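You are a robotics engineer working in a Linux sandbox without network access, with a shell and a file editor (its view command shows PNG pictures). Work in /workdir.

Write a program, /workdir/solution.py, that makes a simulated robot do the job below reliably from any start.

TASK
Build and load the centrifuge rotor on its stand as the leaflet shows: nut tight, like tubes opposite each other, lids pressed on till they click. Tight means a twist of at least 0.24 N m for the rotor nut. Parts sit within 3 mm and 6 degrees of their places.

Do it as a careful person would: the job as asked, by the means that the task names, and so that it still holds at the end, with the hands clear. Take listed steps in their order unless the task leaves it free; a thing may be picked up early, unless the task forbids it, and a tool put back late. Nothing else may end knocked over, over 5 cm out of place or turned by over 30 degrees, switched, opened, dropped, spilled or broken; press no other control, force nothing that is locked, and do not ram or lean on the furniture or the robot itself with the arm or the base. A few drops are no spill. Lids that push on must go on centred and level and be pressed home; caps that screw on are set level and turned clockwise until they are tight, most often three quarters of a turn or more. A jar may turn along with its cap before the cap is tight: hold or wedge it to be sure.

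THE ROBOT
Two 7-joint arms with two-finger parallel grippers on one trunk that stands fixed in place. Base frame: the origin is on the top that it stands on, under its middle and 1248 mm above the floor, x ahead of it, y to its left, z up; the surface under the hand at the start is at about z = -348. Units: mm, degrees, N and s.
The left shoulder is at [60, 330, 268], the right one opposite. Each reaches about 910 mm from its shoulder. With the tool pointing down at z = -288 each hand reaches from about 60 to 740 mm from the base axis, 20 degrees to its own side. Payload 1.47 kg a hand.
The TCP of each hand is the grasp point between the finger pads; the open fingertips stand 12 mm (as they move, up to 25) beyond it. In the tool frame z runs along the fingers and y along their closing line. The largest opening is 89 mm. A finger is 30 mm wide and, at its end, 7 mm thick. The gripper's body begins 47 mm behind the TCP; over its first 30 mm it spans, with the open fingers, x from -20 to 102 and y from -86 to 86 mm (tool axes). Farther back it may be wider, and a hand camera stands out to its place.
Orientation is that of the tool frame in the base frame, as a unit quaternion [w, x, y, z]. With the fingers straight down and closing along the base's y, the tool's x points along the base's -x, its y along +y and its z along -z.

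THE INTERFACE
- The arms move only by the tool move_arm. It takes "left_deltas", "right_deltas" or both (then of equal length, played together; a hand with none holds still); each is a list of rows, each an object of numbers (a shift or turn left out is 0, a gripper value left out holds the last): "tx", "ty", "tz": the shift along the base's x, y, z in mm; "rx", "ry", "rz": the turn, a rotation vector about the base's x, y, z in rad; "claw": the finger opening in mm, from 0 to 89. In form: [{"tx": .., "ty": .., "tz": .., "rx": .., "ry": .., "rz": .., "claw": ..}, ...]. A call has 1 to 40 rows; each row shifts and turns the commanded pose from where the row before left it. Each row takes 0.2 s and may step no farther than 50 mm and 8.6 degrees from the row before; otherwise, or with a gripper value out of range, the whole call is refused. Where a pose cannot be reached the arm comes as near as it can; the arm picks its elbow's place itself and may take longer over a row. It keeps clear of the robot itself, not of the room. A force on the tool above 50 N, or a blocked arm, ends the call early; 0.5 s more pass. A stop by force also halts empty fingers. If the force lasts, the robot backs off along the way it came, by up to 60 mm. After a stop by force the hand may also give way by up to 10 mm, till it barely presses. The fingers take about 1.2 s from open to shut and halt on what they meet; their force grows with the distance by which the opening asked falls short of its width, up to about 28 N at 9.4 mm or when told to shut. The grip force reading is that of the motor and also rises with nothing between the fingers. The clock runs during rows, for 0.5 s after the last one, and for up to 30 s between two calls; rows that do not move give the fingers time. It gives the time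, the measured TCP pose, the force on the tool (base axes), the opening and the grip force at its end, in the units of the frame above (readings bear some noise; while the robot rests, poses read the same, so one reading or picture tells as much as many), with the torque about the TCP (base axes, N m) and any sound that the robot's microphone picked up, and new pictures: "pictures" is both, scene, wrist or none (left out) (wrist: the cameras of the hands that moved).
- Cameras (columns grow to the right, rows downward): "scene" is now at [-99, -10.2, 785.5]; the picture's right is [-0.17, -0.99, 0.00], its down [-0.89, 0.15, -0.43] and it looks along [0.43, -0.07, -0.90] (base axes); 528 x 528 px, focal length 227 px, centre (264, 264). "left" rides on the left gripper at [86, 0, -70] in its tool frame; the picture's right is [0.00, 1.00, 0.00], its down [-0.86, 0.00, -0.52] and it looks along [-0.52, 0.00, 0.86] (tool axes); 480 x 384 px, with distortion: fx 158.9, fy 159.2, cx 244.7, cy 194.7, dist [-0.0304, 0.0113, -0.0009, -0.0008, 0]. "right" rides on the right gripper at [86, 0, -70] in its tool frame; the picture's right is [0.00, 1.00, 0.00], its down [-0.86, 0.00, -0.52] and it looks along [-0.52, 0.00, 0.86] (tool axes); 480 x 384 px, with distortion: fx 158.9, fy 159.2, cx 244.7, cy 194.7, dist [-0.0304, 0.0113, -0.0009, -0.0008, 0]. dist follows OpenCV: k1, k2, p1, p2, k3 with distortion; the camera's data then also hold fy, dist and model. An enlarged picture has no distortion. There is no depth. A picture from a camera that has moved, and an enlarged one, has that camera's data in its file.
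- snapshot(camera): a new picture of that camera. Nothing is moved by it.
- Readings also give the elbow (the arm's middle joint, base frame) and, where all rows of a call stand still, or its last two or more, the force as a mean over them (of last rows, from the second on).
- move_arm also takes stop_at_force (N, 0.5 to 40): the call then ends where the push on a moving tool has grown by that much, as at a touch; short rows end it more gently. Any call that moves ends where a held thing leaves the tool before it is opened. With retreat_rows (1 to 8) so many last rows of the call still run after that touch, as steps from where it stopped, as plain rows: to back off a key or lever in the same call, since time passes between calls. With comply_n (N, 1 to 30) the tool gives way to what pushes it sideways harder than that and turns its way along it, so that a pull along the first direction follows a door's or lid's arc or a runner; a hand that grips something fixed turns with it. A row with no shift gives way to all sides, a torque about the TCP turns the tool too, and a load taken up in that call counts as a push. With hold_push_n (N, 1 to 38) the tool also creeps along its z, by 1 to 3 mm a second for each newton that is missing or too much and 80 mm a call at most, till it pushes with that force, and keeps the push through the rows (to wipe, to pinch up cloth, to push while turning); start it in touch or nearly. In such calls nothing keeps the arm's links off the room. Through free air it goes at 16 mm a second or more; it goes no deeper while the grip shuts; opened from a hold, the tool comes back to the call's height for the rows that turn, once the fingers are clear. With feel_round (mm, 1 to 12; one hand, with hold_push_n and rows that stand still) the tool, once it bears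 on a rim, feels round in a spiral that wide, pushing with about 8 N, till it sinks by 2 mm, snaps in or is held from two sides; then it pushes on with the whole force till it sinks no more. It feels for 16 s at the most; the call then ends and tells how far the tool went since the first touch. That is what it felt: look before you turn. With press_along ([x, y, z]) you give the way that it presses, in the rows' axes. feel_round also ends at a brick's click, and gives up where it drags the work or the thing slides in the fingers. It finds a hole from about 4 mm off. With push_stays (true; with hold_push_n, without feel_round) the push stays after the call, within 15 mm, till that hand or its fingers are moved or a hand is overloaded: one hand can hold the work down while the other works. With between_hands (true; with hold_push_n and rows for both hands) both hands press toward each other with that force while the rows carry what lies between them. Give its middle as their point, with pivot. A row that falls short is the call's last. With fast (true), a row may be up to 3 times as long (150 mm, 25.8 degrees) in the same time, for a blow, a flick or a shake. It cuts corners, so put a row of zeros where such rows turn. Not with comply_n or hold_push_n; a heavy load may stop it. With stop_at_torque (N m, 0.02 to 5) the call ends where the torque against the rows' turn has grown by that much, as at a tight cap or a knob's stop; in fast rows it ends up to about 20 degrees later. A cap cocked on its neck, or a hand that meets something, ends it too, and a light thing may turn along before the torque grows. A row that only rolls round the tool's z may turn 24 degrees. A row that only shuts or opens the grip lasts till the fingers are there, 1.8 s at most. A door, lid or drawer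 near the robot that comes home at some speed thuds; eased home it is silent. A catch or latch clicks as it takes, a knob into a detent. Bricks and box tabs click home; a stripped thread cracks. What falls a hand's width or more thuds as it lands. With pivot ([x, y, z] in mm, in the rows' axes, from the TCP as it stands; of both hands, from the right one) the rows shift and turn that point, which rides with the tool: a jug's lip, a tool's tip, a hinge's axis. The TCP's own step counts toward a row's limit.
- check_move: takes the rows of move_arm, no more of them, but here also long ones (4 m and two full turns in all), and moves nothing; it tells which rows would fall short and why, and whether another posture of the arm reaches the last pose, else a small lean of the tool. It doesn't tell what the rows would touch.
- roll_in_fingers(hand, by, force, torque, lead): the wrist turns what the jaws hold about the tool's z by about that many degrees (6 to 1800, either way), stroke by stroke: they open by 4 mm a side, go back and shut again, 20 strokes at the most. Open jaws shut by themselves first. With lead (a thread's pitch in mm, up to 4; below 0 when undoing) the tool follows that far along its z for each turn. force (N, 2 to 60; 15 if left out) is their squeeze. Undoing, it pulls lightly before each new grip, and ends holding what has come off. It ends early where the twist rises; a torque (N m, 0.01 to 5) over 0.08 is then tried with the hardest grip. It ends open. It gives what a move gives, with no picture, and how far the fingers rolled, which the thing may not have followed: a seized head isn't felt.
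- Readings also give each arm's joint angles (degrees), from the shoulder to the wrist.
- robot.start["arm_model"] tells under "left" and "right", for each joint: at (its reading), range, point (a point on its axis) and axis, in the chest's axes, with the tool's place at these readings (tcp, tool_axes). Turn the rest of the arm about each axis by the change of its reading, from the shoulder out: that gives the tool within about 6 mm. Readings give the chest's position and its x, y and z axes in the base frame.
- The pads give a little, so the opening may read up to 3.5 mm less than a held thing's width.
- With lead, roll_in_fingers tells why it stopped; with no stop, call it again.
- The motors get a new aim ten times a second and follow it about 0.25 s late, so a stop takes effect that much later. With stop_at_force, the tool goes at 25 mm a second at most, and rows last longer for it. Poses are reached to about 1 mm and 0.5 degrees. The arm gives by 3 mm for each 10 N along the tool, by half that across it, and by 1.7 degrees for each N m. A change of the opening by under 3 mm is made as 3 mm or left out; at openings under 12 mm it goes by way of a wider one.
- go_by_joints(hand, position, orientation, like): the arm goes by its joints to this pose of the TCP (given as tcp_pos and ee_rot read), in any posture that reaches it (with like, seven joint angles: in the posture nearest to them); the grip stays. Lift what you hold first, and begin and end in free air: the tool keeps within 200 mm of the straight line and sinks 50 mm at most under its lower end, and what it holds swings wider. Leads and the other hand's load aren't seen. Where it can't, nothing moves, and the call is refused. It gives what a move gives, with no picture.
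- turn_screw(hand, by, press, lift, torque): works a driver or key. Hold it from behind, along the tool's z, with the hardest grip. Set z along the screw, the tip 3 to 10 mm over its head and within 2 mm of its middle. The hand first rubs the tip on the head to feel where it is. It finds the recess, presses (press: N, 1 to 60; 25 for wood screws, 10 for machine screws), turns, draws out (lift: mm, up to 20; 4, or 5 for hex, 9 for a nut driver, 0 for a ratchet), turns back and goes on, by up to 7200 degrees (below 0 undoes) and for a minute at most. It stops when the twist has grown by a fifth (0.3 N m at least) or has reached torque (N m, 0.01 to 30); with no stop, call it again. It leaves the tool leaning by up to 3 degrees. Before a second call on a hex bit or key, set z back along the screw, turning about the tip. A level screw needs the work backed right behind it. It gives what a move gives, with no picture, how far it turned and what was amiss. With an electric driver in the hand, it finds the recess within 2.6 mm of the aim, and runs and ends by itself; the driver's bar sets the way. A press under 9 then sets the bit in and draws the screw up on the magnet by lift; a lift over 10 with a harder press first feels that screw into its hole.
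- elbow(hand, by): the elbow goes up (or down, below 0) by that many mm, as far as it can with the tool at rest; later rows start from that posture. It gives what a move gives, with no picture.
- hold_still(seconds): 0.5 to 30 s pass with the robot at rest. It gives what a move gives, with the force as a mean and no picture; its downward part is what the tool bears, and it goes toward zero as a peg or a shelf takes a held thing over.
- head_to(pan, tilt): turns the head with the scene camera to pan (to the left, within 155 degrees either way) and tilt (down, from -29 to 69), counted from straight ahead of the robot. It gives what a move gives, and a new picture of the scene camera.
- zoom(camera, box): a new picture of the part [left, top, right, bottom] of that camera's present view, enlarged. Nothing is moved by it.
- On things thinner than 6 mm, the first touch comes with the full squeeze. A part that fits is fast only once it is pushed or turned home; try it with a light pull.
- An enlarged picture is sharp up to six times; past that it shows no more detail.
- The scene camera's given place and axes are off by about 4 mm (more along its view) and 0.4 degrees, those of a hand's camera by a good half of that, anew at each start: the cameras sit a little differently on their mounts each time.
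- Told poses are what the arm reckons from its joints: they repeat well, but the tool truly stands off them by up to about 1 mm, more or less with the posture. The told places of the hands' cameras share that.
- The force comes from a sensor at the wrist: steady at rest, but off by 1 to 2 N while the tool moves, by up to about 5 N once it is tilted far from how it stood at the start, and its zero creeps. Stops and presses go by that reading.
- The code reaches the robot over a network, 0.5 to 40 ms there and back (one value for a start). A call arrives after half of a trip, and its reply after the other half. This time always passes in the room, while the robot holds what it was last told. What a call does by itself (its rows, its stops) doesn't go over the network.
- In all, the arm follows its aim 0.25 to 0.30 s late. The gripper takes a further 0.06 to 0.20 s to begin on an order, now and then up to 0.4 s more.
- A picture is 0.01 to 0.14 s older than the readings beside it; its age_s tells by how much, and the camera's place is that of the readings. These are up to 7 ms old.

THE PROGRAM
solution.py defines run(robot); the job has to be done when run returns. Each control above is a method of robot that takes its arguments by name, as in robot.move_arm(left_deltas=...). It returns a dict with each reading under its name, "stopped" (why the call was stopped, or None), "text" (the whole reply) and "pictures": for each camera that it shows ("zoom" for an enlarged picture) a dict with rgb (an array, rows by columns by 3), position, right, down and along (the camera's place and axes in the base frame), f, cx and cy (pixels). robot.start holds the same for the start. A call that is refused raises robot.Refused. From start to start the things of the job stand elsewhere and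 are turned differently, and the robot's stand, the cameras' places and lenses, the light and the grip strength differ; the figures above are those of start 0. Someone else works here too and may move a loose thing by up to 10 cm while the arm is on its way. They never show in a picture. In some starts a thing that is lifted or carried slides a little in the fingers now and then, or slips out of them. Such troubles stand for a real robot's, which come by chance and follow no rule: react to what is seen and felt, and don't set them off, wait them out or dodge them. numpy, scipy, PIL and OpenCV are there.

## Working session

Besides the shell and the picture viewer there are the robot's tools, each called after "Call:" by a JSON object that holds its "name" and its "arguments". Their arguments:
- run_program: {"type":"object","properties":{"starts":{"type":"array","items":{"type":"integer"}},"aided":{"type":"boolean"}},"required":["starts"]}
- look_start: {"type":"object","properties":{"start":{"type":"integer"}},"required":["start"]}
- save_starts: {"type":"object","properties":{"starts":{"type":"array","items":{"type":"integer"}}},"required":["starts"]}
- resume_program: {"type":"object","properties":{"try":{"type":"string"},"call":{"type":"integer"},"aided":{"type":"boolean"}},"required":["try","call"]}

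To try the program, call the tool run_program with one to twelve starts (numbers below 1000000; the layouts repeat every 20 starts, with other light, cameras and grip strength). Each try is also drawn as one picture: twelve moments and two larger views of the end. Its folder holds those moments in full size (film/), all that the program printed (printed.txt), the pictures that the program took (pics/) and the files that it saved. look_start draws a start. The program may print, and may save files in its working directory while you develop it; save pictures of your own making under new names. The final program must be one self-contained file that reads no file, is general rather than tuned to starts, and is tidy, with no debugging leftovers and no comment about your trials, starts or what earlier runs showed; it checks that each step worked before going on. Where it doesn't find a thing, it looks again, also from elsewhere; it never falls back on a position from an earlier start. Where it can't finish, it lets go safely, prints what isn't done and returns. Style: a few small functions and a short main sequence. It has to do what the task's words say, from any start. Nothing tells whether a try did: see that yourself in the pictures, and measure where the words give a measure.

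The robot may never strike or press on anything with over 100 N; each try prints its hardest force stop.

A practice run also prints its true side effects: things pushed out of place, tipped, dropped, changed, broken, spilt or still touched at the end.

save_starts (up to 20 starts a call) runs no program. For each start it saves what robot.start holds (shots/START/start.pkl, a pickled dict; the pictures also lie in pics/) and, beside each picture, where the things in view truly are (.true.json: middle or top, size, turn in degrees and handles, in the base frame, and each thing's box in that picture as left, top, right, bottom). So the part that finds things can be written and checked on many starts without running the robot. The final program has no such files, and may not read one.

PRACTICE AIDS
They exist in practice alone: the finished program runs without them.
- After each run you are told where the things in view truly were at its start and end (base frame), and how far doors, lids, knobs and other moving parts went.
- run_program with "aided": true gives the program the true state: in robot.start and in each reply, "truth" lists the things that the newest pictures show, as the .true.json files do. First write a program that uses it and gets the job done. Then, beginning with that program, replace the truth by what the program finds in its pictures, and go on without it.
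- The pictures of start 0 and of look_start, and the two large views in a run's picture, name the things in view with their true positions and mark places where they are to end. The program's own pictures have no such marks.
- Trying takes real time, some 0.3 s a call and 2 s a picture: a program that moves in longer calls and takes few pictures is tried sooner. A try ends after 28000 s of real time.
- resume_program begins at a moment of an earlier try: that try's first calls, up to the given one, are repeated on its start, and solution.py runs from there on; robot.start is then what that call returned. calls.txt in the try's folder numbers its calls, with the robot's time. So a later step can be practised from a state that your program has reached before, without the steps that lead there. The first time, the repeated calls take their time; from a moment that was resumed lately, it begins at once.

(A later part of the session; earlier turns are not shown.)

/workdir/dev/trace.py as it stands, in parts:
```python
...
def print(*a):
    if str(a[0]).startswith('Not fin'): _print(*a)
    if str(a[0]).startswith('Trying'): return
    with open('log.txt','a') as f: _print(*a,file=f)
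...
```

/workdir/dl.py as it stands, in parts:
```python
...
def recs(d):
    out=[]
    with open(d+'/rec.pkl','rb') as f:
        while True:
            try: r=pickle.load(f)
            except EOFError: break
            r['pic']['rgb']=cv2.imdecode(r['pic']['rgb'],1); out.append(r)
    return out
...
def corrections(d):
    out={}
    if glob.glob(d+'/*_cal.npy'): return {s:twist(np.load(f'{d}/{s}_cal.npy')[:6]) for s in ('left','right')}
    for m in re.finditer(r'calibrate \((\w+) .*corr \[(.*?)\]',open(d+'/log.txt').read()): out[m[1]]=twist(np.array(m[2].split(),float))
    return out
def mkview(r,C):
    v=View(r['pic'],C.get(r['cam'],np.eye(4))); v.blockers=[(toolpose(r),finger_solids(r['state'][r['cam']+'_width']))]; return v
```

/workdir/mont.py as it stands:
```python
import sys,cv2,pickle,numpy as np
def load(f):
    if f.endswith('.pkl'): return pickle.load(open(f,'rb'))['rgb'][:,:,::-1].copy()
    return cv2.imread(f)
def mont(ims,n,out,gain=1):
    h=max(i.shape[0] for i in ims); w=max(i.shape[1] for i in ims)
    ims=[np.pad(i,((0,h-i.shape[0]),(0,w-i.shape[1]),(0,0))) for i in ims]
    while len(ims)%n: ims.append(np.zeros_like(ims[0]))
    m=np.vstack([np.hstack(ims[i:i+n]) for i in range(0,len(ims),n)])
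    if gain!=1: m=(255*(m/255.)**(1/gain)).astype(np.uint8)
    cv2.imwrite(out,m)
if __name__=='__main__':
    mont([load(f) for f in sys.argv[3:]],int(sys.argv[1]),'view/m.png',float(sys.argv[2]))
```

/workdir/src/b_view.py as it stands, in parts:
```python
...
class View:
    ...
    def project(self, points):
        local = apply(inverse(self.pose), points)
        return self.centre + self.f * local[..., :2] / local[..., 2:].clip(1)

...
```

```bash
cd /workdir && cat src/f_*.py; cat mk.sh; cat dev/trace.py dev/rec.py dev/inject.py dev/droptest.py
```

```text
# ---------------------------------------------------------------- picking up and putting down

def grips(shape):
    """Tool poses in an upright part's frame, by yaw and lean, and how much each is disliked."""
    yaws, leans = np.arange(0, 360, 90 if shape is YOKE else 15), np.array([0, 10, -10, 20, -20])
    heights = shape.hold + finger_reach(shape.width) * np.cos(np.radians(leans)) + 15 * np.sin(np.radians(abs(leans)))
    poses = [[at(pointing_down(yaw, lean), height * Z) for lean, height in zip(leans, heights)] for yaw in yaws]
    trunnions_hidden = (shape is BUCKET) * 3 * np.cos(np.radians(yaws[:, None])) ** 2
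    return np.array(poses), abs(leans) / 3 + trunnions_hidden


def best_rest(shape, grip):
    """How a part is put down from a grip: upright if it can, else on its side. Rated 0 if neither leaves the hand room."""
    on_side = shape.resting(90) @ turn(Z, 180 - bearing(-grip[:3, 2]))
    for rest, level in ((shape.resting(0), 90 * (shape is SLIM_TUBE)), (on_side, 0)):
        centres, radii = hand_spheres(rest @ grip, shape.width)
        if (rest @ grip)[2, 2] < -0.2 and (centres[:, 2] - radii - 8 * (radii > 10)).min() > level:
            return Part(shape, rest, 1)
    return Part(shape, on_side)


def fallen_grips(part, bench):
    """Tool poses on a fallen part, in its frame; those are disliked that can't bring it nearer to upright."""
    shape, lying, reach = part.shape, part.tilt() == 90, finger_reach(part.shape.width)
    yaws = bearing(part.pose[:3, 2]) + np.arange(0, 360, 180 if lying else 30)
    heights = [height for height in (shape.waist, shape.height / 2, shape.height / 5) if lying or height < 45]
    poses, dislike = [], []
    for height, yaw, lean in product(heights, yaws, (-35, -25, -15, 0, 15, 30)):
        tool = at(pointing_down(yaw, lean), apply(part.pose, height * Z)) @ shift(z=11 - reach)
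        tip = apply(tool, [(-15, 0, reach), (15, 0, reach)])[:, 2].min()
        poses.append(inverse(part.pose) @ shift(z=max(bench + 2.5 - tip, 0)) @ tool)
        rest = best_rest(shape, poses[-1])
        dislike.append(20 + 25 * (rest.tilt() == part.tilt()) + 6 * (height != shape.waist) if rest.rating else np.inf)
    return np.array(poses), np.array(dislike)


def hand_gaps(place, tools, opening, posts):
    near = [post for post in posts if np.linalg.norm(post[:2] - tools.reshape(-1, 4, 4)[0, :2, 3]) < 330]
    return place.room.gaps(*hand_spheres(tools, opening), near)[1:].min(0, initial=50)


def seat_costs(arm, step, poses):
    """For each of the upright grips, how hard the seat is to reach with it."""
    costs, period = arm.reach_costs(arm.stand @ step.seat @ poses), int(len(poses) * step.shape.symmetry / 360) or 1
    return np.min([np.roll(costs, by, 0) for by in range(0, len(poses), period)], 0).clip(max=80)


def choose_grip(place, part, step, ignore=()):
    """The cost, arm and grip (tool pose in the part's frame) that suit both the part's place and its seat."""
    poses, dislike = fallen_grips(part, place.room.bench) if part.tilt() else grips(part.shape)
    tools, opening = part.pose @ poses, part.shape.width + 16
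    gaps = hand_gaps(place, tools, opening, place.obstacles(but=(part, *ignore)))
    loose_gaps = hand_gaps(place, tools, opening, place.furnishings())
    dislike = dislike + ((14 - gaps).clip(0) / 2) ** 2 + ((10 - loose_gaps).clip(0, 25) / 4) ** 2
    choices = []
    for arm in place.arms:
        cost = np.where(gaps > 1, dislike, np.inf) + arm.reach_costs(tools)
        cost += seat_costs(arm, step, poses) if step and not part.tilt() else 0
        for tool in (tool for user, tool in place.tried if user is arm):
            cost += 12 * np.exp(-(((tools - tool) / (0.3, 0.3, 0.3, 20)) ** 2).sum((-1, -2)))
        best = np.unravel_index(cost.argmin(), cost.shape)
        choices.append((cost[best], arm, poses[best]))
    return min(choices, key=lambda choice: choice[0])


def approach(place, arm, part, grip):
    """Brings the open hand over the part, looking twice on the way, and returns the part as last seen."""
    shape, tool = part.shape, part.pose @ grip
    rise = max(post[3] for post in part.posts()) + 40 - tool[2, 3]
    arm.travel(tool, max(place.room.bench + 180 - tool[2, 3], rise))
    place.observe(arm.look(part.middle(), 170))
    if not place.near(part, 8):
        raise Setback(f"the {shape.name} is not where it was")
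    arm.glide(shift(z=rise) @ tool)
    view = arm.look(part.middle(), max(shape.radius + 45, 0.7 * shape.height * bool(part.tilt())))
    view.blockers += place.rotor_blockers()
    seen = likeliest(view.settle(shape, end) for end in part.ends())
    place.forget(place.near(part))
    if seen.rating < (0.6 if part.tilt() else 1) * LIKELY:
        raise Setback(f"the {shape.name} is not where it was")
    place.loose.append(seen)
    tool = aligned(seen.pose, part.pose, 0 if part.tilt() else shape.symmetry) @ grip
    if max(angle(tool[:3, i], (part.pose @ grip)[:3, i]) for i in (1, 2)) > 8:
        raise Setback(f"the {shape.name} is turned")
    arm.glide(shift(z=rise - 12) @ tool)
    if arm.lower(tool) > 4:
        raise Setback(f"something is in the way of the fingers at the {shape.name}")
    return seen


def make_room(place, part, step, cost):
    """Moves the part's nearest neighbour to a free spot if its neighbours make the grip much harder."""
    neighbours = [other for other in place.near(part, 150)
                  if other in place.known(*KIT) and other is not part and other.shape is not SLIM_TUBE]
    if cost > 25 and neighbours and choose_grip(place, part, step, neighbours)[0] < cost - 25:
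        set_down(place, fetch(place, [min(neighbours, key=lambda other: np.linalg.norm(other.middle() - part.middle()))]))
        raise Setback(f"there was no room round the {part.shape.name}")


def fetch(place, parts, step=None):
    """Picks up the handiest of the parts, for the step or just to move it, and returns the arm that holds it."""
    cost, arm, grip, part = min(((*choose_grip(place, part, step), part) for part in parts), key=lambda choice: choice[0])
    shape = part.shape
    if step:
        make_room(place, part, step, cost)
    if not np.isfinite(cost):
        place.forget([part])
        raise Setback(f"the {shape.name} is out of reach")
    place.tried.append((arm, part.pose @ grip))
    place.use(arm).claw(shape.width + 16)
    arm.source = approach(place, arm, part, grip)
    place.forget([arm.source])
    arm.claw(0)
    if not -4.5 - 5 * bool(part.tilt()) < arm.opening - shape.width < 4.5:
        arm.release(shape)
        raise Setback(f"the fingers missed the {shape.name}")
    held = inverse(arm.pose) @ arm.source.pose
    arm.held = Part(shape, shift(y=-held[1, 3]) @ held)
    arm.glide(shift(z=70) @ arm.pose, step=10)
    return arm


def look_at_held(arm):
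    """Measures how the part sits between the fingers, where it may have slid."""
    shape, pose = arm.held.shape, arm.pose @ arm.held.pose
    view = arm.look(apply(pose, 0.65 * shape.height * Z), max(shape.radius + 22, 0.7 * shape.height))
    pinch = apply(inverse(pose), apply(arm.pose, 12 * Z))[2]
    pivot = frame(np.column_stack([np.cross(arm.pose[:3, 1], pose[:3, 2]), arm.pose[:3, 1], pose[:3, 2]]),
                  apply(pose, pinch * Z))
    spin = 4 * bool(shape.symmetry)
    fits = [view.fit(shape, pose, spread, pivot) for spread in ((2.5, 2.5, 2, 0.3, 0.7, spin), (6, 2, 12, 0.3, 12, spin))]
    near, far = (view.support(shape, fit)[0] for fit in fits)
    if max(near, far) > LIKELY:
        arm.held = Part(shape, inverse(arm.pose) @ fits[int(far > 1.15 * near)], max(near, far))


def put_down(place, arm, pose, posts=()):
    """Stands or lays the held part at the pose and lets go."""
    shape = arm.held.shape
    arm.travel(pose @ inverse(arm.held.pose), CLEAR_HEIGHT, posts)
    look_at_held(arm)
    tool = pose @ inverse(arm.held.pose)
    arm.glide(shift(z=CLEAR_HEIGHT) @ tool)
    if arm.lower(shift(z=-5) @ tool) > 13:
        raise Setback(f"something is in the way of the {shape.name}")
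    place.loose.append(Part(shape, pose, 1))
    arm.release(shape)


def set_down(place, arm):
    """Puts the held part on a free spot of the bench: upright, or else lying so that it can be stood up next."""
    shape, grip, posts = arm.held.shape, inverse(arm.held.pose), place.obstacles() + place.furnishings()
    rest, (spots, dislike) = best_rest(shape, grip), place.free_spots(arm.pose)
    poses = np.array([[shift(*spot) @ turn(Z, yaw) @ rest.pose for yaw in range(0, 360, 30)] for spot in spots])
    costs = dislike[:, None] + arm.reach_costs(poses @ grip, posts)
    if rest.tilt():
        righting = [at(pointing_down(bearing(pose[:3, 2]), -30), apply(pose, shape.waist * Z) + 15 * Z)
                    for pose in poses.reshape(-1, 4, 4)]
        costs += arm.reach_costs(np.reshape(righting, poses.shape), posts).clip(max=100)
    put_down(place, arm, poses.reshape(-1, 4, 4)[costs.argmin()], posts)


def empty_hand(place, arm):
    """Puts back what the hand holds; failing that, lowers it till it bears and lets go there."""
    if arm.held:
        with suppress(Setback):
            put_down(place, arm, arm.source.pose)
    if arm.held:
        arm.lower(at(arm.pose, [*arm.pose[:2, 3], place.room.bench]))
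        arm.release(arm.held.shape)


# ---------------------------------------------------------------- the job

HOVER = 178
ATTEMPTS = 14
NUT_TORQUE = 0.35
NUT_PITCH = 1.25


@dataclass(eq=False)
class Step:
    """A part to be put on an earlier one (or the stand), at `offset` in that one's frame.

    `proud` is how far above its place it comes to rest before it is screwed or pressed home.
    `put` is where it has been put, in the stand's frame.
    """
    shape: Shape
    base: "Step" = None
    offset: np.ndarray = None
    proud: float = 0
    put: np.ndarray = None

    @property
    def seat(self):
        if self.put is not None:
            return self.put
        return self.base.seat @ self.offset if self.base else np.eye(4)


def leaflet():
    stand = Step(STAND)
    yoke, nut = Step(YOKE, stand, shift(z=84)), Step(NUT, stand, shift(z=112), proud=7.5)
    buckets = [Step(BUCKET, yoke, turn(Z, 90 * i) @ shift(71.5, 0, -54)) for i in (0, 2, 1, 3)]
    adapters = [Step(shape, bucket, shift(z=4))
                for shape, bucket in zip(2 * [SLIM_ADAPTER] + 2 * [WIDE_ADAPTER], buckets)]
    tubes = [Step(shape, adapter, shift(z=5)) for shape, adapter in zip(2 * [SLIM_TUBE] + 2 * [WIDE_TUBE], adapters)]
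    lids = [Step(LID, bucket, shift(z=82), proud=3) for bucket in buckets]
    return [yoke, nut, *buckets, *adapters, *tubes, *lids]


def measure(place, arm, step, spread):
    """A part of the rotor as the hand camera sees it from where the hand is."""
    shape, pose = step.shape, arm.stand @ step.seat
    view = arm.look(apply(pose, 0.8 * shape.height * Z), shape.radius + 30)
    view.blockers += place.rotor_blockers(but=step)
    if arm.held:
        view.blockers.append((arm.pose @ arm.held.pose, arm.held.shape.bulk))
    pose = view.fit(shape, pose, (*spread, 0, 0, 2 * bool(shape.symmetry)))
    return Part(shape, pose, view.support(shape, pose)[0])


def hover(place, arm, step):
    """Carries the part to above its seat and returns its goal as the hand camera sees it."""
    seat, shape = arm.stand @ step.seat, step.shape
    tools = np.array([seat @ turn(Z, yaw) @ inverse(arm.held.pose) for yaw in range(0, 360, shape.symmetry or 15)])
    others = [post for post in place.obstacles() if np.linalg.norm(post[:2] - seat[:2, 3]) > 60]
    tool = arm.easiest(tools, ((12 - hand_gaps(place, tools, arm.opening, others)).clip(0) / 2) ** 2)
    back = -35 * np.cross(tool[:3, 1], -Z)
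    arm.travel(shift(*back[:2]) @ tool, HOVER - step.seat[2, 3])
    look_at_held(arm)
    base = measure(place, arm, step.base, (5, 5, 0.7))
    if base.rating < LIKELY:
        empty_hand(place, arm)
        place.refind_rotor(arm)
        raise Setback(f"the {base.shape.name} is not where it was")
    return aligned(base.pose @ step.offset, arm.pose @ arm.held.pose, shape.symmetry)


def lower_into_seat(arm, step, goal):
    """Lowers the part till it bears and tells whether it has come to its resting place."""
    tool, entry = goal @ inverse(arm.held.pose), step.base.shape.height - step.offset[2, 3]
    arm.glide(shift(z=HOVER - step.seat[2, 3]) @ tool)
    for height in (entry + 12, entry + 4, step.proud - 6):
        if arm.lower(shift(z=height) @ tool, force=8) > 2:
            break
    if step.shape is BUCKET and 2 < arm.pose[2, 3] - tool[2, 3] < 7:
        arm.lower(shift(z=-6) @ tool, force=16)
    return arm.pose[2, 3] - tool[2, 3] < step.proud + 3


def insert(place, arm, step):
    """Puts the held part in its seat, pushing a lid on, and lets go."""
    for _ in range(3):
        goal = hover(place, arm, step)
        step.put = inverse(arm.stand) @ goal
        for hand in place.arms:
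            hand.clicked = False
        if lower_into_seat(arm, step, goal):
            if step.shape is LID and not arm.clicked:
                arm.rows([{}] * 10, hold_push_n=20, press_along=[0, 0, -1])
            return arm.release(step.shape)
        step.put = None
    raise Setback(f"the {step.shape.name} doesn't go in")


def deliver(place, step):
    """Brings a part to the step's seat, or a fallen one nearer to being upright."""
    place.search(step.shape)
    arm = fetch(place, place.known(step.shape), step)
    if arm.source.tilt() and (step.shape is not SLIM_TUBE or best_rest(SLIM_TUBE, inverse(arm.held.pose)).tilt()):
        set_down(place, arm)
    else:
        insert(place, arm, step)


def check_seat(place, step, proud):
    """Makes sure that the part sits in its seat, at most `proud` too high, and notes just where."""
    arm, shape, seat = place.active, step.shape, place.active.stand @ step.seat
    arm.claw(OPEN)
    for turns in ((), (0, 45, -45, 180), (90, -90, 135, -135)):
        if turns:
            arm.inspect(apply(seat, shape.height * Z), 100, 230, turns)
        seen = measure(place, arm, step, (4, 4, 6 + proud))
        if seen.rating > 1.4 * LIKELY and seen.pose[2, 3] - seat[2, 3] < proud + 2.5:
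            step.put = inverse(arm.stand) @ at(seen.pose, [*seen.pose[:2, 3], seat[2, 3]])
            return
    step.put = None
    if seen.rating > 1.4 * LIKELY:
        place.loose.append(seen)
    raise Setback(f"the {shape.name} doesn't sit in its place")


def reach_over(place, step, height, opening):
    """Brings a hand, pointing straight down, to where its fingertips are that far above the seat.

    Returns the arm and how much higher it was stopped.
    """
    choices = []
    for arm in place.arms:
        spot = apply(arm.stand @ step.seat, (height + finger_reach(opening)) * Z)
        tools = np.array([at(pointing_down(yaw), spot) for yaw in range(0, 360, 30)])
        costs = arm.reach_costs(tools) + 20 * (arm is not place.active)
        choices.append((costs.min(), arm, tools[costs.argmin()]))
    _, arm, tool = min(choices, key=lambda choice: choice[0])
    place.use(arm).travel(tool, 35)
    arm.claw(opening)
    return arm, arm.lower(tool)


def tighten(place, step):
    arm, _ = reach_over(place, step, step.proud + NUT.hold, NUT.width + 12)
    for _ in range(5):
        reply = arm.note(arm.robot.roll_in_fingers(hand=arm.side, by=1080, torque=NUT_TORQUE, lead=NUT_PITCH))
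        if "rose to the torque asked for" in reply["text"]:
            return arm.release(NUT)
    raise Setback("the nut doesn't come tight")


def press_home(place, step):
    """Pushes on the middle of the lid with the fingers nearly shut."""
    arm, proud = reach_over(place, step, LID.height, 16)
    arm.rows([{}] * 20, hold_push_n=38, press_along=[0, 0, -1])
    arm.glide(shift(z=30) @ arm.pose)
    if proud > 1 and not arm.clicked:
        place.loose.append(Part(LID, arm.stand @ step.seat @ shift(z=proud), 1))
        step.put = None
        raise Setback("the lid doesn't click")


def secure(place, step):
    """Checks the part that was put in its seat, and screws or presses it home."""
    check_seat(place, step, step.proud)
    if step.shape is NUT:
        tighten(place, step)
        check_seat(place, step, 0)
    if step.shape is LID and not any(arm.clicked for arm in place.arms):
        press_home(place, step)
    place.built.append(step)


def complete(place, step):
    for _ in range(ATTEMPTS):
        try:
            if step.put is None:
                empty_hand(place, place.active)
                deliver(place, step)
            if step.put is not None:
                return secure(place, step)
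        except Setback as setback:
            print(f"Trying again: {setback}.")
            step.put = None if place.active.held else step.put
    raise Defeat(f"the {step.shape.name} could not be put in its place")


def run(robot):
    steps, place = leaflet(), None
    try:
        place = Workplace(robot)
        place.take_bearings()
        place.survey()
        for step in steps:
            complete(place, step)
    except (Defeat, Setback, robot.Refused) as trouble:
        left = [step.shape.name for step in steps if not place or step not in place.built]
        print(f"Not finished: {trouble}. Still to be put on the rotor: {', '.join(left)}.")
    for arm in place.arms if place else ():
        with suppress(Setback, robot.Refused):
            empty_hand(place, arm)
            arm.park()
#!/bin/bash
# mk.sh [rundir step] : dev build, optionally resuming
cd /workdir
if [ -n "$1" ]; then echo "_RESUME=('$1',$2)" > dev/resume.py; python3 -c "import pickle;print('resume call',pickle.load(open('$1/state$2.pkl','rb'))['n'])"; else echo "" > dev/resume.py; fi
python3 build.py dev/rec.py dev/resume.py dev/trace.py $EXTRA && python3 -c "import solution"
np.set_printoptions(suppress=True,precision=2,linewidth=220)
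_NAMES={'rotor stand':STAND,'rotor yoke':YOKE,'rotor nut':NUT,'rotor bucket':BUCKET,'slim bore adapter':SLIM_ADAPTER,'wide bore adapter':WIDE_ADAPTER,'slim culture tube':SLIM_TUBE,'wide culture tube':WIDE_TUBE,'bucket lid':LID}
_R=[None]
_print=print
def print(*a):
    if str(a[0]).startswith('Not fin'): _print(*a)
    if str(a[0]).startswith('Trying'): return
    with open('log.txt','a') as f: _print(*a,file=f)
def _six(p): return np.r_[p[:3,3],Rotation.from_matrix(p[:3,:3]).as_rotvec(degrees=True)]
def _f(v):
    if isinstance(v,np.ndarray): return str(_six(v)) if v.shape==(4,4) else (str(v) if v.size<8 else '..')
    if isinstance(v,Part): return f'<{v.shape.name} {_six(v.pose)} r{v.rating:.2f}>'
    if isinstance(v,Step): return f'[{v.shape.name}]'
    if isinstance(v,Shape): return v.name
    if isinstance(v,Arm): return v.side
    if isinstance(v,float): return '%.2f'%v
    if isinstance(v,(tuple,list)): return '('+' '.join(_f(x) for x in v)+')' if len(v)<7 and not any(isinstance(x,tuple) and len(x)==2 for x in v) else ('('+' '.join(_f(x) for x in v[:4])+')' if isinstance(v[0],Part) else '')
    if isinstance(v,(int,str)) or v is None: return str(v)
    return ''
def _wrap(owner,name,after=None):
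    fn=owner[name] if isinstance(owner,dict) else getattr(owner,name)
    def w(*a,**k):
        r=_R[0]; old=r.tag; r.tag=name
        try: out=fn(*a,**k)
        finally: r.tag=old
        print(f'#{r.n} {name}',_f(a),'->',_f(out),after(*a) if after else ''); return out
    if isinstance(owner,dict): owner[name]=w
    else: setattr(owner,name,w)
_g=globals()
_wrap(_g,'find_stand'); _wrap(_g,'refind'); _wrap(_g,'calibrate',lambda a,s:f'corr {_six(a.correction)} stand {_six(a.stand)} edge {a.room.edge:.1f}')
_wrap(Workplace,'survey',lambda p,*a:'\n   '+'\n   '.join(_f(x)+('' if x in p.known(x.shape) else ' extra') for x in sorted(p.loose,key=lambda x:x.shape.name)))
_wrap(Workplace,'suspects'); _wrap(Workplace,'examine',lambda p,s:_f(p.near(s,70)))
_wrap(_g,'approach'); _wrap(_g,'put_down')
_wrap(_g,'fetch',lambda p,*s:' '.join(f'{_f(a.held)} w{a.opening} q{np.degrees(a.joints).round()}' for a in p.arms if a.held))
_wrap(_g,'look_at_held',lambda a:_f(a.held)); _wrap(_g,'measure',lambda p,a,s,sp:'nominal '+_f(a.stand@s.seat))
_wrap(_g,'lower_into_seat',lambda a,s,g:'short %.1f'%((a.pose@a.held.pose)[2,3]-g[2,3]-s.proud))
for _n in ('tighten','press_home','reach_over'): _wrap(_g,_n)
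_si=Setback.__init__
def _sinit(s,*a): print(f'#{_R[0].n} !!',*a); _si(s,*a)
Setback.__init__=_sinit
_run=run
_steps=leaflet()
def leaflet(): return _steps[_RESUME[1]:] if _RESUME else _steps
_complete=complete
def complete(place,step):
    i=_steps.index(step)
    _pk.dump(dict(n=_R[0].n,loose=[(p.shape.name,p.pose,p.rating) for p in place.loose],seats=[s.put for s in _steps],sites=place.sites,active=place.arms.index(place.active),rack=place.rack,stand=place.stand,room=vars(place.room),
        arms=[(a.correction,a.stand,a.mount,a.lens,a.size) for a in place.arms],start={k:v for k,v in place.arms[0].robot.start.items()}),open(f'state{i}.pkl','wb'))
    print(f'== step {i} {step.shape.name} at call {_R[0].n}')
    return _complete(place,step)
try: _RESUME
except NameError: _RESUME=None
if _RESUME:
    def _init(s,robot):
        d=_pk.load(open(f'/workdir/{_RESUME[0]}/state{_RESUME[1]}.pkl','rb')); robot.start=d['start']; robot.n=d['n']
        s.arms=[Arm(robot,x) for x in ('left','right')]; now=robot.hold_still(seconds=0.5); s.room=Room(**d['room']); s.stand=d['stand']; s.rack=d['rack']; s.tried=[]; s.sites=d['sites']; s.active=s.arms[d['active']]
        for a,x in zip(s.arms,d['arms']): a.correction,a.stand,a.mount,a.lens,a.size=x; a.room=s.room; a.note(now)
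        names={x.name:x for x in KIT}; s.loose=[Part(names[n],p,r) for n,p,r in d['loose']]; s.built=_steps[:_RESUME[1]]
        for st,seat in zip(_steps,d['seats']): st.put=seat
        s.survey=s.take_bearings=lambda:None
    Workplace.__init__=_init
def run(robot):
    _R[0]=Rec(robot)
    try: _run(_R[0])
    except Exception as e:
        import traceback; print(traceback.format_exc()); _print('CRASH',repr(e)[:200]); raise SystemExit(1)
    finally: _print('calls',_R[0].n,'real',round(_tm.time()-_R[0].t0),'cpu',round(_tm.process_time()))
import pickle as _pk, time as _tm
class Rec:
    """dev: records pictures + truth."""
    def __init__(s, robot):
        s.r=robot; s.Refused=robot.Refused; s.start=robot.start; s.log=[]; s.tag=''; s.state={}; s.n=0; s.t0=_tm.time(); s._t=None
    def __getattr__(s, name):
        f=getattr(s.r,name)
        def call(**k):
            try: r=f(**k)
            except s.Refused as e: print(f'#{s.n} refused',name,e); raise
            s.n+=1; s.truth=r.get('truth') or getattr(s,'_t',None); s._t=s.truth
            s.state.update({a:b for a,b in r.items() if a.startswith(('left_','right_','time'))})
            with open('state.txt','a') as o: o.write(f"{s.n} {name} {s.tag} {r.get('time')} "+' '.join(str(r.get(a+b)) for a in ('left','right') for b in ('_tcp_pos','_width','_finger_force','_ft_force'))+'\n')
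            odd=[l for l in r['text'].split('\n') if name!='zoom' and not l.startswith(('left','right','chest','head','time','hardest','stops')) and 'as much as was asked' not in l and l.strip()]
            if odd: print(f'#{s.n}   {name}:',' | '.join(odd)[:400])
            for cam,p in (r.get('pictures') or {}).items():
                p=dict(p); p['rgb']=cv2.imencode('.png',p['rgb'])[1]
                with open('rec.pkl','ab') as o: _pk.dump(dict(n=s.n,tag=s.tag,cam=k.get('camera',cam),pic=p,truth=r.get('truth'),state=dict(s.state)),o)
            return r
        return call

_rng=None
def _truth(shape=None):
    R=_R[0]; return [t for t in R.truth or [] if _NAMES.get(t['name']) is shape or shape is None]
def _drop(place,arm,wild):
    """dev only: lets go of the part on purpose, to practise the recovery."""
    global _rng
    shape=arm.held.shape; rng=_rng
    way=place.stand[:2,3]-arm.pose[:2,3]; way=way/np.linalg.norm(way); v=[0,0,10]
    if wild or rng.random()<0.55:
        arm.follow(arm.ascent(arm.pose,arm.joints)[1:]); a=rng.uniform(0,6.28); v=[*(rng.uniform(0,20)*(way+0.5*np.array([np.cos(a),np.sin(a)]))),0]
    a=rng.uniform(0,6.28); axis=arm.pose[:3,1]*rng.choice([-1,1]) if wild else np.array([np.cos(a),np.sin(a),0])
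    arm.move(at(turn(axis,rng.uniform(55,75) if wild else rng.uniform(0,10))@arm.pose,arm.pose[:3,3]))
    print(f'#{_R[0].n} INJECT',shape.name,'wild' if wild else '',_f(arm.pose@arm.held.pose))
    arm.held=None; row=dict(zip(('tx','ty','tz'),map(float,v)))
    arm.rows([row,dict(row,claw=float(shape.width+10)),row,row,row])

_cg=choose_grip
def choose_grip(place,step,part):
    c=_cg(place,step,part); return (c[0]-1000*bool(part.tilt()),*c[1:])
def _run(robot):
    global _rng
    _rng=np.random.default_rng(int(robot.start['pictures']['scene']['rgb'].sum())%100000)
    place=Workplace(robot); place.take_bearings(); place.survey(); out=[]
    for shape in _rng.permutation([NUT,BUCKET,BUCKET,SLIM_ADAPTER,WIDE_ADAPTER,SLIM_TUBE,WIDE_TUBE,LID,LID]):
        if robot.state['time']>_BUDGET: break
        step=[s for s in _steps if s.shape is shape][0]; print('== test',shape.name,robot.n); res='tries'; dropped=False
        for k in range(7):
            try:
                empty_hand(place,place.active); place.search(shape)
                if dropped and shape is BUCKET and res=='tries' and k==1: pass
                if dropped and not any(p.tilt() for p in place.known(shape)): res=f'ok{k}'; break
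                arm=fetch(place,step)
                if not dropped and not arm.source.tilt():
                    _drop(place,arm,shape in (NUT,LID) and _rng.random()<0.6); dropped=True; robot.tag='after'; place.scan(np.array([*arm.pose[:2,3],place.room.bench]))
                    T=[t for t in _truth(shape) if t['tilt']>5]; print('TRUTH',[(t['centre'],t['tilt']) for t in T]); out.append(f"{shape.name}:{[t['tilt'] for t in T]}")
                    if shape is BUCKET and T:
                        robot.tag='extra'
                        for j in range(6):
                            with suppress(Setback): place.active.inspect(np.array(T[0]['centre']),90,270,[60*j,60*j+15,60*j-15],-20*(j%2))
                    robot.tag=''
                elif shape is SLIM_TUBE: look_at_held(arm); empty_hand(place,arm); res='picked'; break
                else: set_down(place,arm)
            except Setback: pass
            except Defeat: res='lost'; break
        print('RESULT',shape.name,res); out.append(res)
    _print(' '.join(out)); empty_hand(place,place.active)
_BUDGET=1300
```

```bash
cd /workdir && cat t_flip.py show.py lg.py ed.py; ls runs | tail -30
```

```text
from dl import *
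import sys,collections
names={s.name:s for s in KIT}; res=collections.defaultdict(list)
for d in sorted(glob.glob(sys.argv[1])):
    R=[r for r in recs(d) if r['tag']=='approach']; C=corrections(d)
    for l in open(d+'/log.txt'):
        m=re.match(r'#(\d+) approach .*-> <([a-z ]+) \[(.*?)\] r(\S+)>',l)
        if not m or m[2]=='yoke': continue
        r=[r for r in R if r['n']<=int(m[1])][-1]; v=mkview(r,C); p=Part(names[m[2]],twist(np.array(m[3].split(),float)))
        a,b=(v.settle(p.shape,e) for e in p.ends()); res[m[2],p.tilt()].append((b.evidence/a.evidence,a.rating,d[5:],r['n']))
for k,v in sorted(res.items()):
    v.sort(reverse=True); print(k,len(v),'min rating %.2f'%min(x[1] for x in v),'worst ratios',' '.join('%.2f(%s#%d)'%(x[0],x[2][4:],x[3]) for x in v[:3]))
"""show.py rundir cols n1 n2-n3 ...: recorded pictures with the printed fits"""
from dl import *
import sys
d=sys.argv[1]; R=recs(d); C=corrections(d) or corrections(open(d+'/solution.py').read().split("_RESUME=('")[1].split("'")[0]); txt=open(d+'/log.txt').read().split('\n')
want=set()
for a in sys.argv[3:]:
    lo,hi=(a.split('-')*2)[:2]; want|=set(range(int(lo),int(hi)+1))
names={s.name:s for s in (*KIT,STAND)}; ims=[]
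for r in R:
    if r['n'] in want:
        items=[]
        v=mkview(r,C) if r['cam']!='scene' else View(r['pic'])
        for l in txt:
            if l.startswith(f"#{r['n']} "):
                for m in re.finditer(r'<([a-z ]+) \[(.*?)\]',l):
                    P=twist(np.array(m[2].split(),float)); items.append((names[m[1]],toolpose(r)@P if 'held' in l else P))
        im=draw(r['pic'],v,items); cv2.putText(im,f"{r['n']} {r['tag']}",(4,14),0,.5,(0,255,255),1); ims.append(im)
        if r['truth'] and r['cam']!='scene':
            T=toolpose(r); t=min(r['truth'],key=lambda t:np.linalg.norm(np.array(t['centre'])-apply(T,[0,0,50]))); print(r['n'],r['tag'],'tcp',T[:3,3],'yaw %.1f'%np.degrees(np.arctan2(T[1,0],T[0,0])),t['name'],t['centre'],t['yaw'],t['tilt'])
mont(ims,int(sys.argv[2]),'view/m.png')
"""lg.py rundir [from [to]] : compact log (poses as x,y,z/tilt@bearing)"""
import sys,re,numpy as np
from scipy.spatial.transform import Rotation as R
def short(m):
    v=[float(x) for x in m.group(1).split()]
    if len(v)!=6: return m.group(0)
    M=R.from_rotvec(v[3:],degrees=True).as_matrix(); t=np.degrees(np.arccos(np.clip(M[2,2],-1,1)))
    return '%.0f,%.0f,%.0f'%tuple(v[:3])+('' if t<2 else '/%.0f'%t+('' if t>178 else '@%.0f'%np.degrees(np.arctan2(M[1,2],M[0,2]))))
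lo,hi=(list(map(int,sys.argv[2:4]))+[0,99999][len(sys.argv[2:4]):])
n=0
for l in open('runs/'+sys.argv[1]+'/log.txt'):
    m=re.match(r'#(\d+)',l)
    if m: n=int(m.group(1))
    if not lo<=n<=hi or l.startswith('   <') or re.match(r'#\d+ (find_stand|refind|survey|fetch)',l): continue
    l=re.sub(r'\[([-\d\. ]+)\]',short,l.rstrip())
    l=re.sub(r'<[a-z ]+ (?=-?\d)','<',l).replace('( ','(').replace(' ())',')').replace('-> None','').replace('  ',' ')
    print(l[:170])
def edit(p,pairs):
    s=open(p).read()
    for a,b in pairs:
        if isinstance(a,tuple):
            i=s.index(a[0]); j=s.index(a[1],i) if a[1] else len(s); s=s[:i]+b+s[j:]
        else:
            assert s.count(a)==1,(p,a,s.count(a)); s=s.replace(a,b)
    open(p,'w').write(s)
012_start14
013_start0
013_start14
014_start0
014_start14
014_start16
014_start2
014_start3
014_start9
015_start1
015_start10
015_start11
015_start12
015_start13
015_start15
015_start19
015_start4
015_start5
015_start6
015_start7
015_start8
016_start19
017_start12
017_start15
017_start2
017_start3
017_start4
017_start5
017_start7
017_start9
```

```bash
cd /workdir && cat dl.py && export OMP_NUM_THREADS=1 OPENBLAS_NUM_THREADS=1 && cat > t_end.py <<'E'
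from dl import *
import sys
ims=[]
for d,ns in (('017_start7',(400,408,419)),('017_start15',(578,589)),('017_start2',(903,915)),('017_start5',(846,)),('017_start4',(870,))):
    R=recs('runs/'+d); C=corrections('runs/'+d)
    for r in R:
        if r['n'] in ns:
            v=mkview(r,C); T=[t for t in r['truth'] if 'adapter' in t['name'] and t['tilt']>20]
            print(d,r['n'],r['tag'],T[:1])
            im=r['pic']['rgb'].copy()
            if T:
                c=v.project(np.array(T[0]['centre'],float)); h=v.f*65/np.linalg.norm(v.pose[:3,3]-T[0]['centre'])
                M=np.array([[150/h,0,150-c[0]*150/h],[0,150/h,150-c[1]*150/h]]); im=cv2.warpAffine(im,M,(300,300),flags=cv2.INTER_CUBIC)
            else: im=cv2.resize(im,(300,300))
            cv2.putText(im,f"{d[9:]} {r['n']}",(4,14),0,.5,(0,255,255),1); ims.append(im)
mont(ims,5,'view/m.png')
E
python3 t_end.py | cut -c1-300
```

```text
import pickle, numpy as np, cv2, glob
from core import *
from mont import mont
np.set_printoptions(suppress=True,precision=2,linewidth=200)
def recs(d):
    out=[]
    with open(d+'/rec.pkl','rb') as f:
        while True:
            try: r=pickle.load(f)
            except EOFError: break
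            r['pic']['rgb']=cv2.imdecode(r['pic']['rgb'],1); out.append(r)
    return out
def draw(pic,view,items,gam=1.3):
    im=(255*(pic['rgb'][:,:,::-1]/255.)**(1/gam)).astype(np.uint8).copy()
    for sh,pose in items:
        _,px,n=view.edges(sh,pose)
        if len(px)==0: continue
        o,t=view.offsets(px,n)
        for p,g in zip(px,t*np.exp(-o**2/2)):
            im[int(round(p[1])),int(round(p[0]))]=(0,255,0) if g>.3 else (0,0,255)
    return im
def toolpose(r):
    s=r['cam']; w,x,y,z=r['state'][s+'_ee_rot']
    return frame(Rotation.from_quat([x,y,z,w]).as_matrix(),r['state'][s+'_tcp_pos'])
SH={'rotor stand':STAND,'rotor yoke':YOKE,'rotor nut':NUT,'rotor bucket':BUCKET,'slim bore adapter':SLIM_ADAPTER,'wide bore adapter':WIDE_ADAPTER,'slim culture tube':SLIM_TUBE,'wide culture tube':WIDE_TUBE,'bucket lid':LID}
def tpose(t): return at(turn(Z,t['yaw']),[*t['centre'][:2],t['foot_top_z'][0]])
def alltruth(R):
    th={}
    for r in R:
        for t in r['truth'] or []: th[(t['name'],tuple(t['centre']))]=t
    return list(th.values())
import re
def corrections(d):
    out={}
    if glob.glob(d+'/*_cal.npy'): return {s:twist(np.load(f'{d}/{s}_cal.npy')[:6]) for s in ('left','right')}
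    for m in re.finditer(r'calibrate \((\w+) .*corr \[(.*?)\]',open(d+'/log.txt').read()): out[m[1]]=twist(np.array(m[2].split(),float))
    return out
def mkview(r,C):
    v=View(r['pic'],C.get(r['cam'],np.eye(4))); v.blockers=[(toolpose(r),finger_solids(r['state'][r['cam']+'_width']))]; return v
017_start7 400 examine [{'name': 'wide bore adapter', 'centre': [244.0, 234.0, -328.0], 'size': [40.0, 40.0, 96.0], 'yaw': 135.0, 'tilt': 90, 'foot_top_z': [-352.0, -304.0]}]
017_start7 408 examine [{'name': 'wide bore adapter', 'centre': [244.0, 234.0, -328.0], 'size': [40.0, 40.0, 96.0], 'yaw': 135.0, 'tilt': 90, 'foot_top_z': [-352.0, -304.0]}]
017_start7 419 approach [{'name': 'wide bore adapter', 'centre': [244.0, 234.0, -328.0], 'size': [40.0, 40.0, 96.0], 'yaw': 135.0, 'tilt': 90, 'foot_top_z': [-352.0, -304.0]}]
017_start15 578 examine [{'name': 'wide bore adapter', 'centre': [334.0, 357.0, -328.0], 'size': [40.0, 40.0, 96.0], 'yaw': 15.0, 'tilt': 90, 'foot_top_z': [-351.0, -305.0]}]
017_start15 589 approach [{'name': 'wide bore adapter', 'centre': [334.0, 357.0, -328.0], 'size': [40.0, 40.0, 96.0], 'yaw': 15.0, 'tilt': 90, 'foot_top_z': [-351.0, -305.0]}]
017_start2 903 examine [{'name': 'wide bore adapter', 'centre': [384.0, 57.0, -328.0], 'size': [40.0, 40.0, 96.0], 'yaw': 18.0, 'tilt': 90, 'foot_top_z': [-356.0, -300.0]}]
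017_start2 915 approach [{'name': 'wide bore adapter', 'centre': [384.0, 57.0, -328.0], 'size': [40.0, 40.0, 96.0], 'yaw': 18.0, 'tilt': 90, 'foot_top_z': [-356.0, -300.0]}]
017_start5 846 approach [{'name': 'slim bore adapter', 'centre': [685.0, 402.0, -328.0], 'size': [40.0, 40.0, 96.0], 'yaw': 77.0, 'tilt': 90, 'foot_top_z': [-356.0, -300.0]}]
017_start4 870 approach [{'name': 'wide bore adapter', 'centre': [466.0, 572.0, -328.0], 'size': [40.0, 40.0, 96.0], 'yaw': -75.0, 'tilt': 90, 'foot_top_z': [-352.0, -304.0]}]
```

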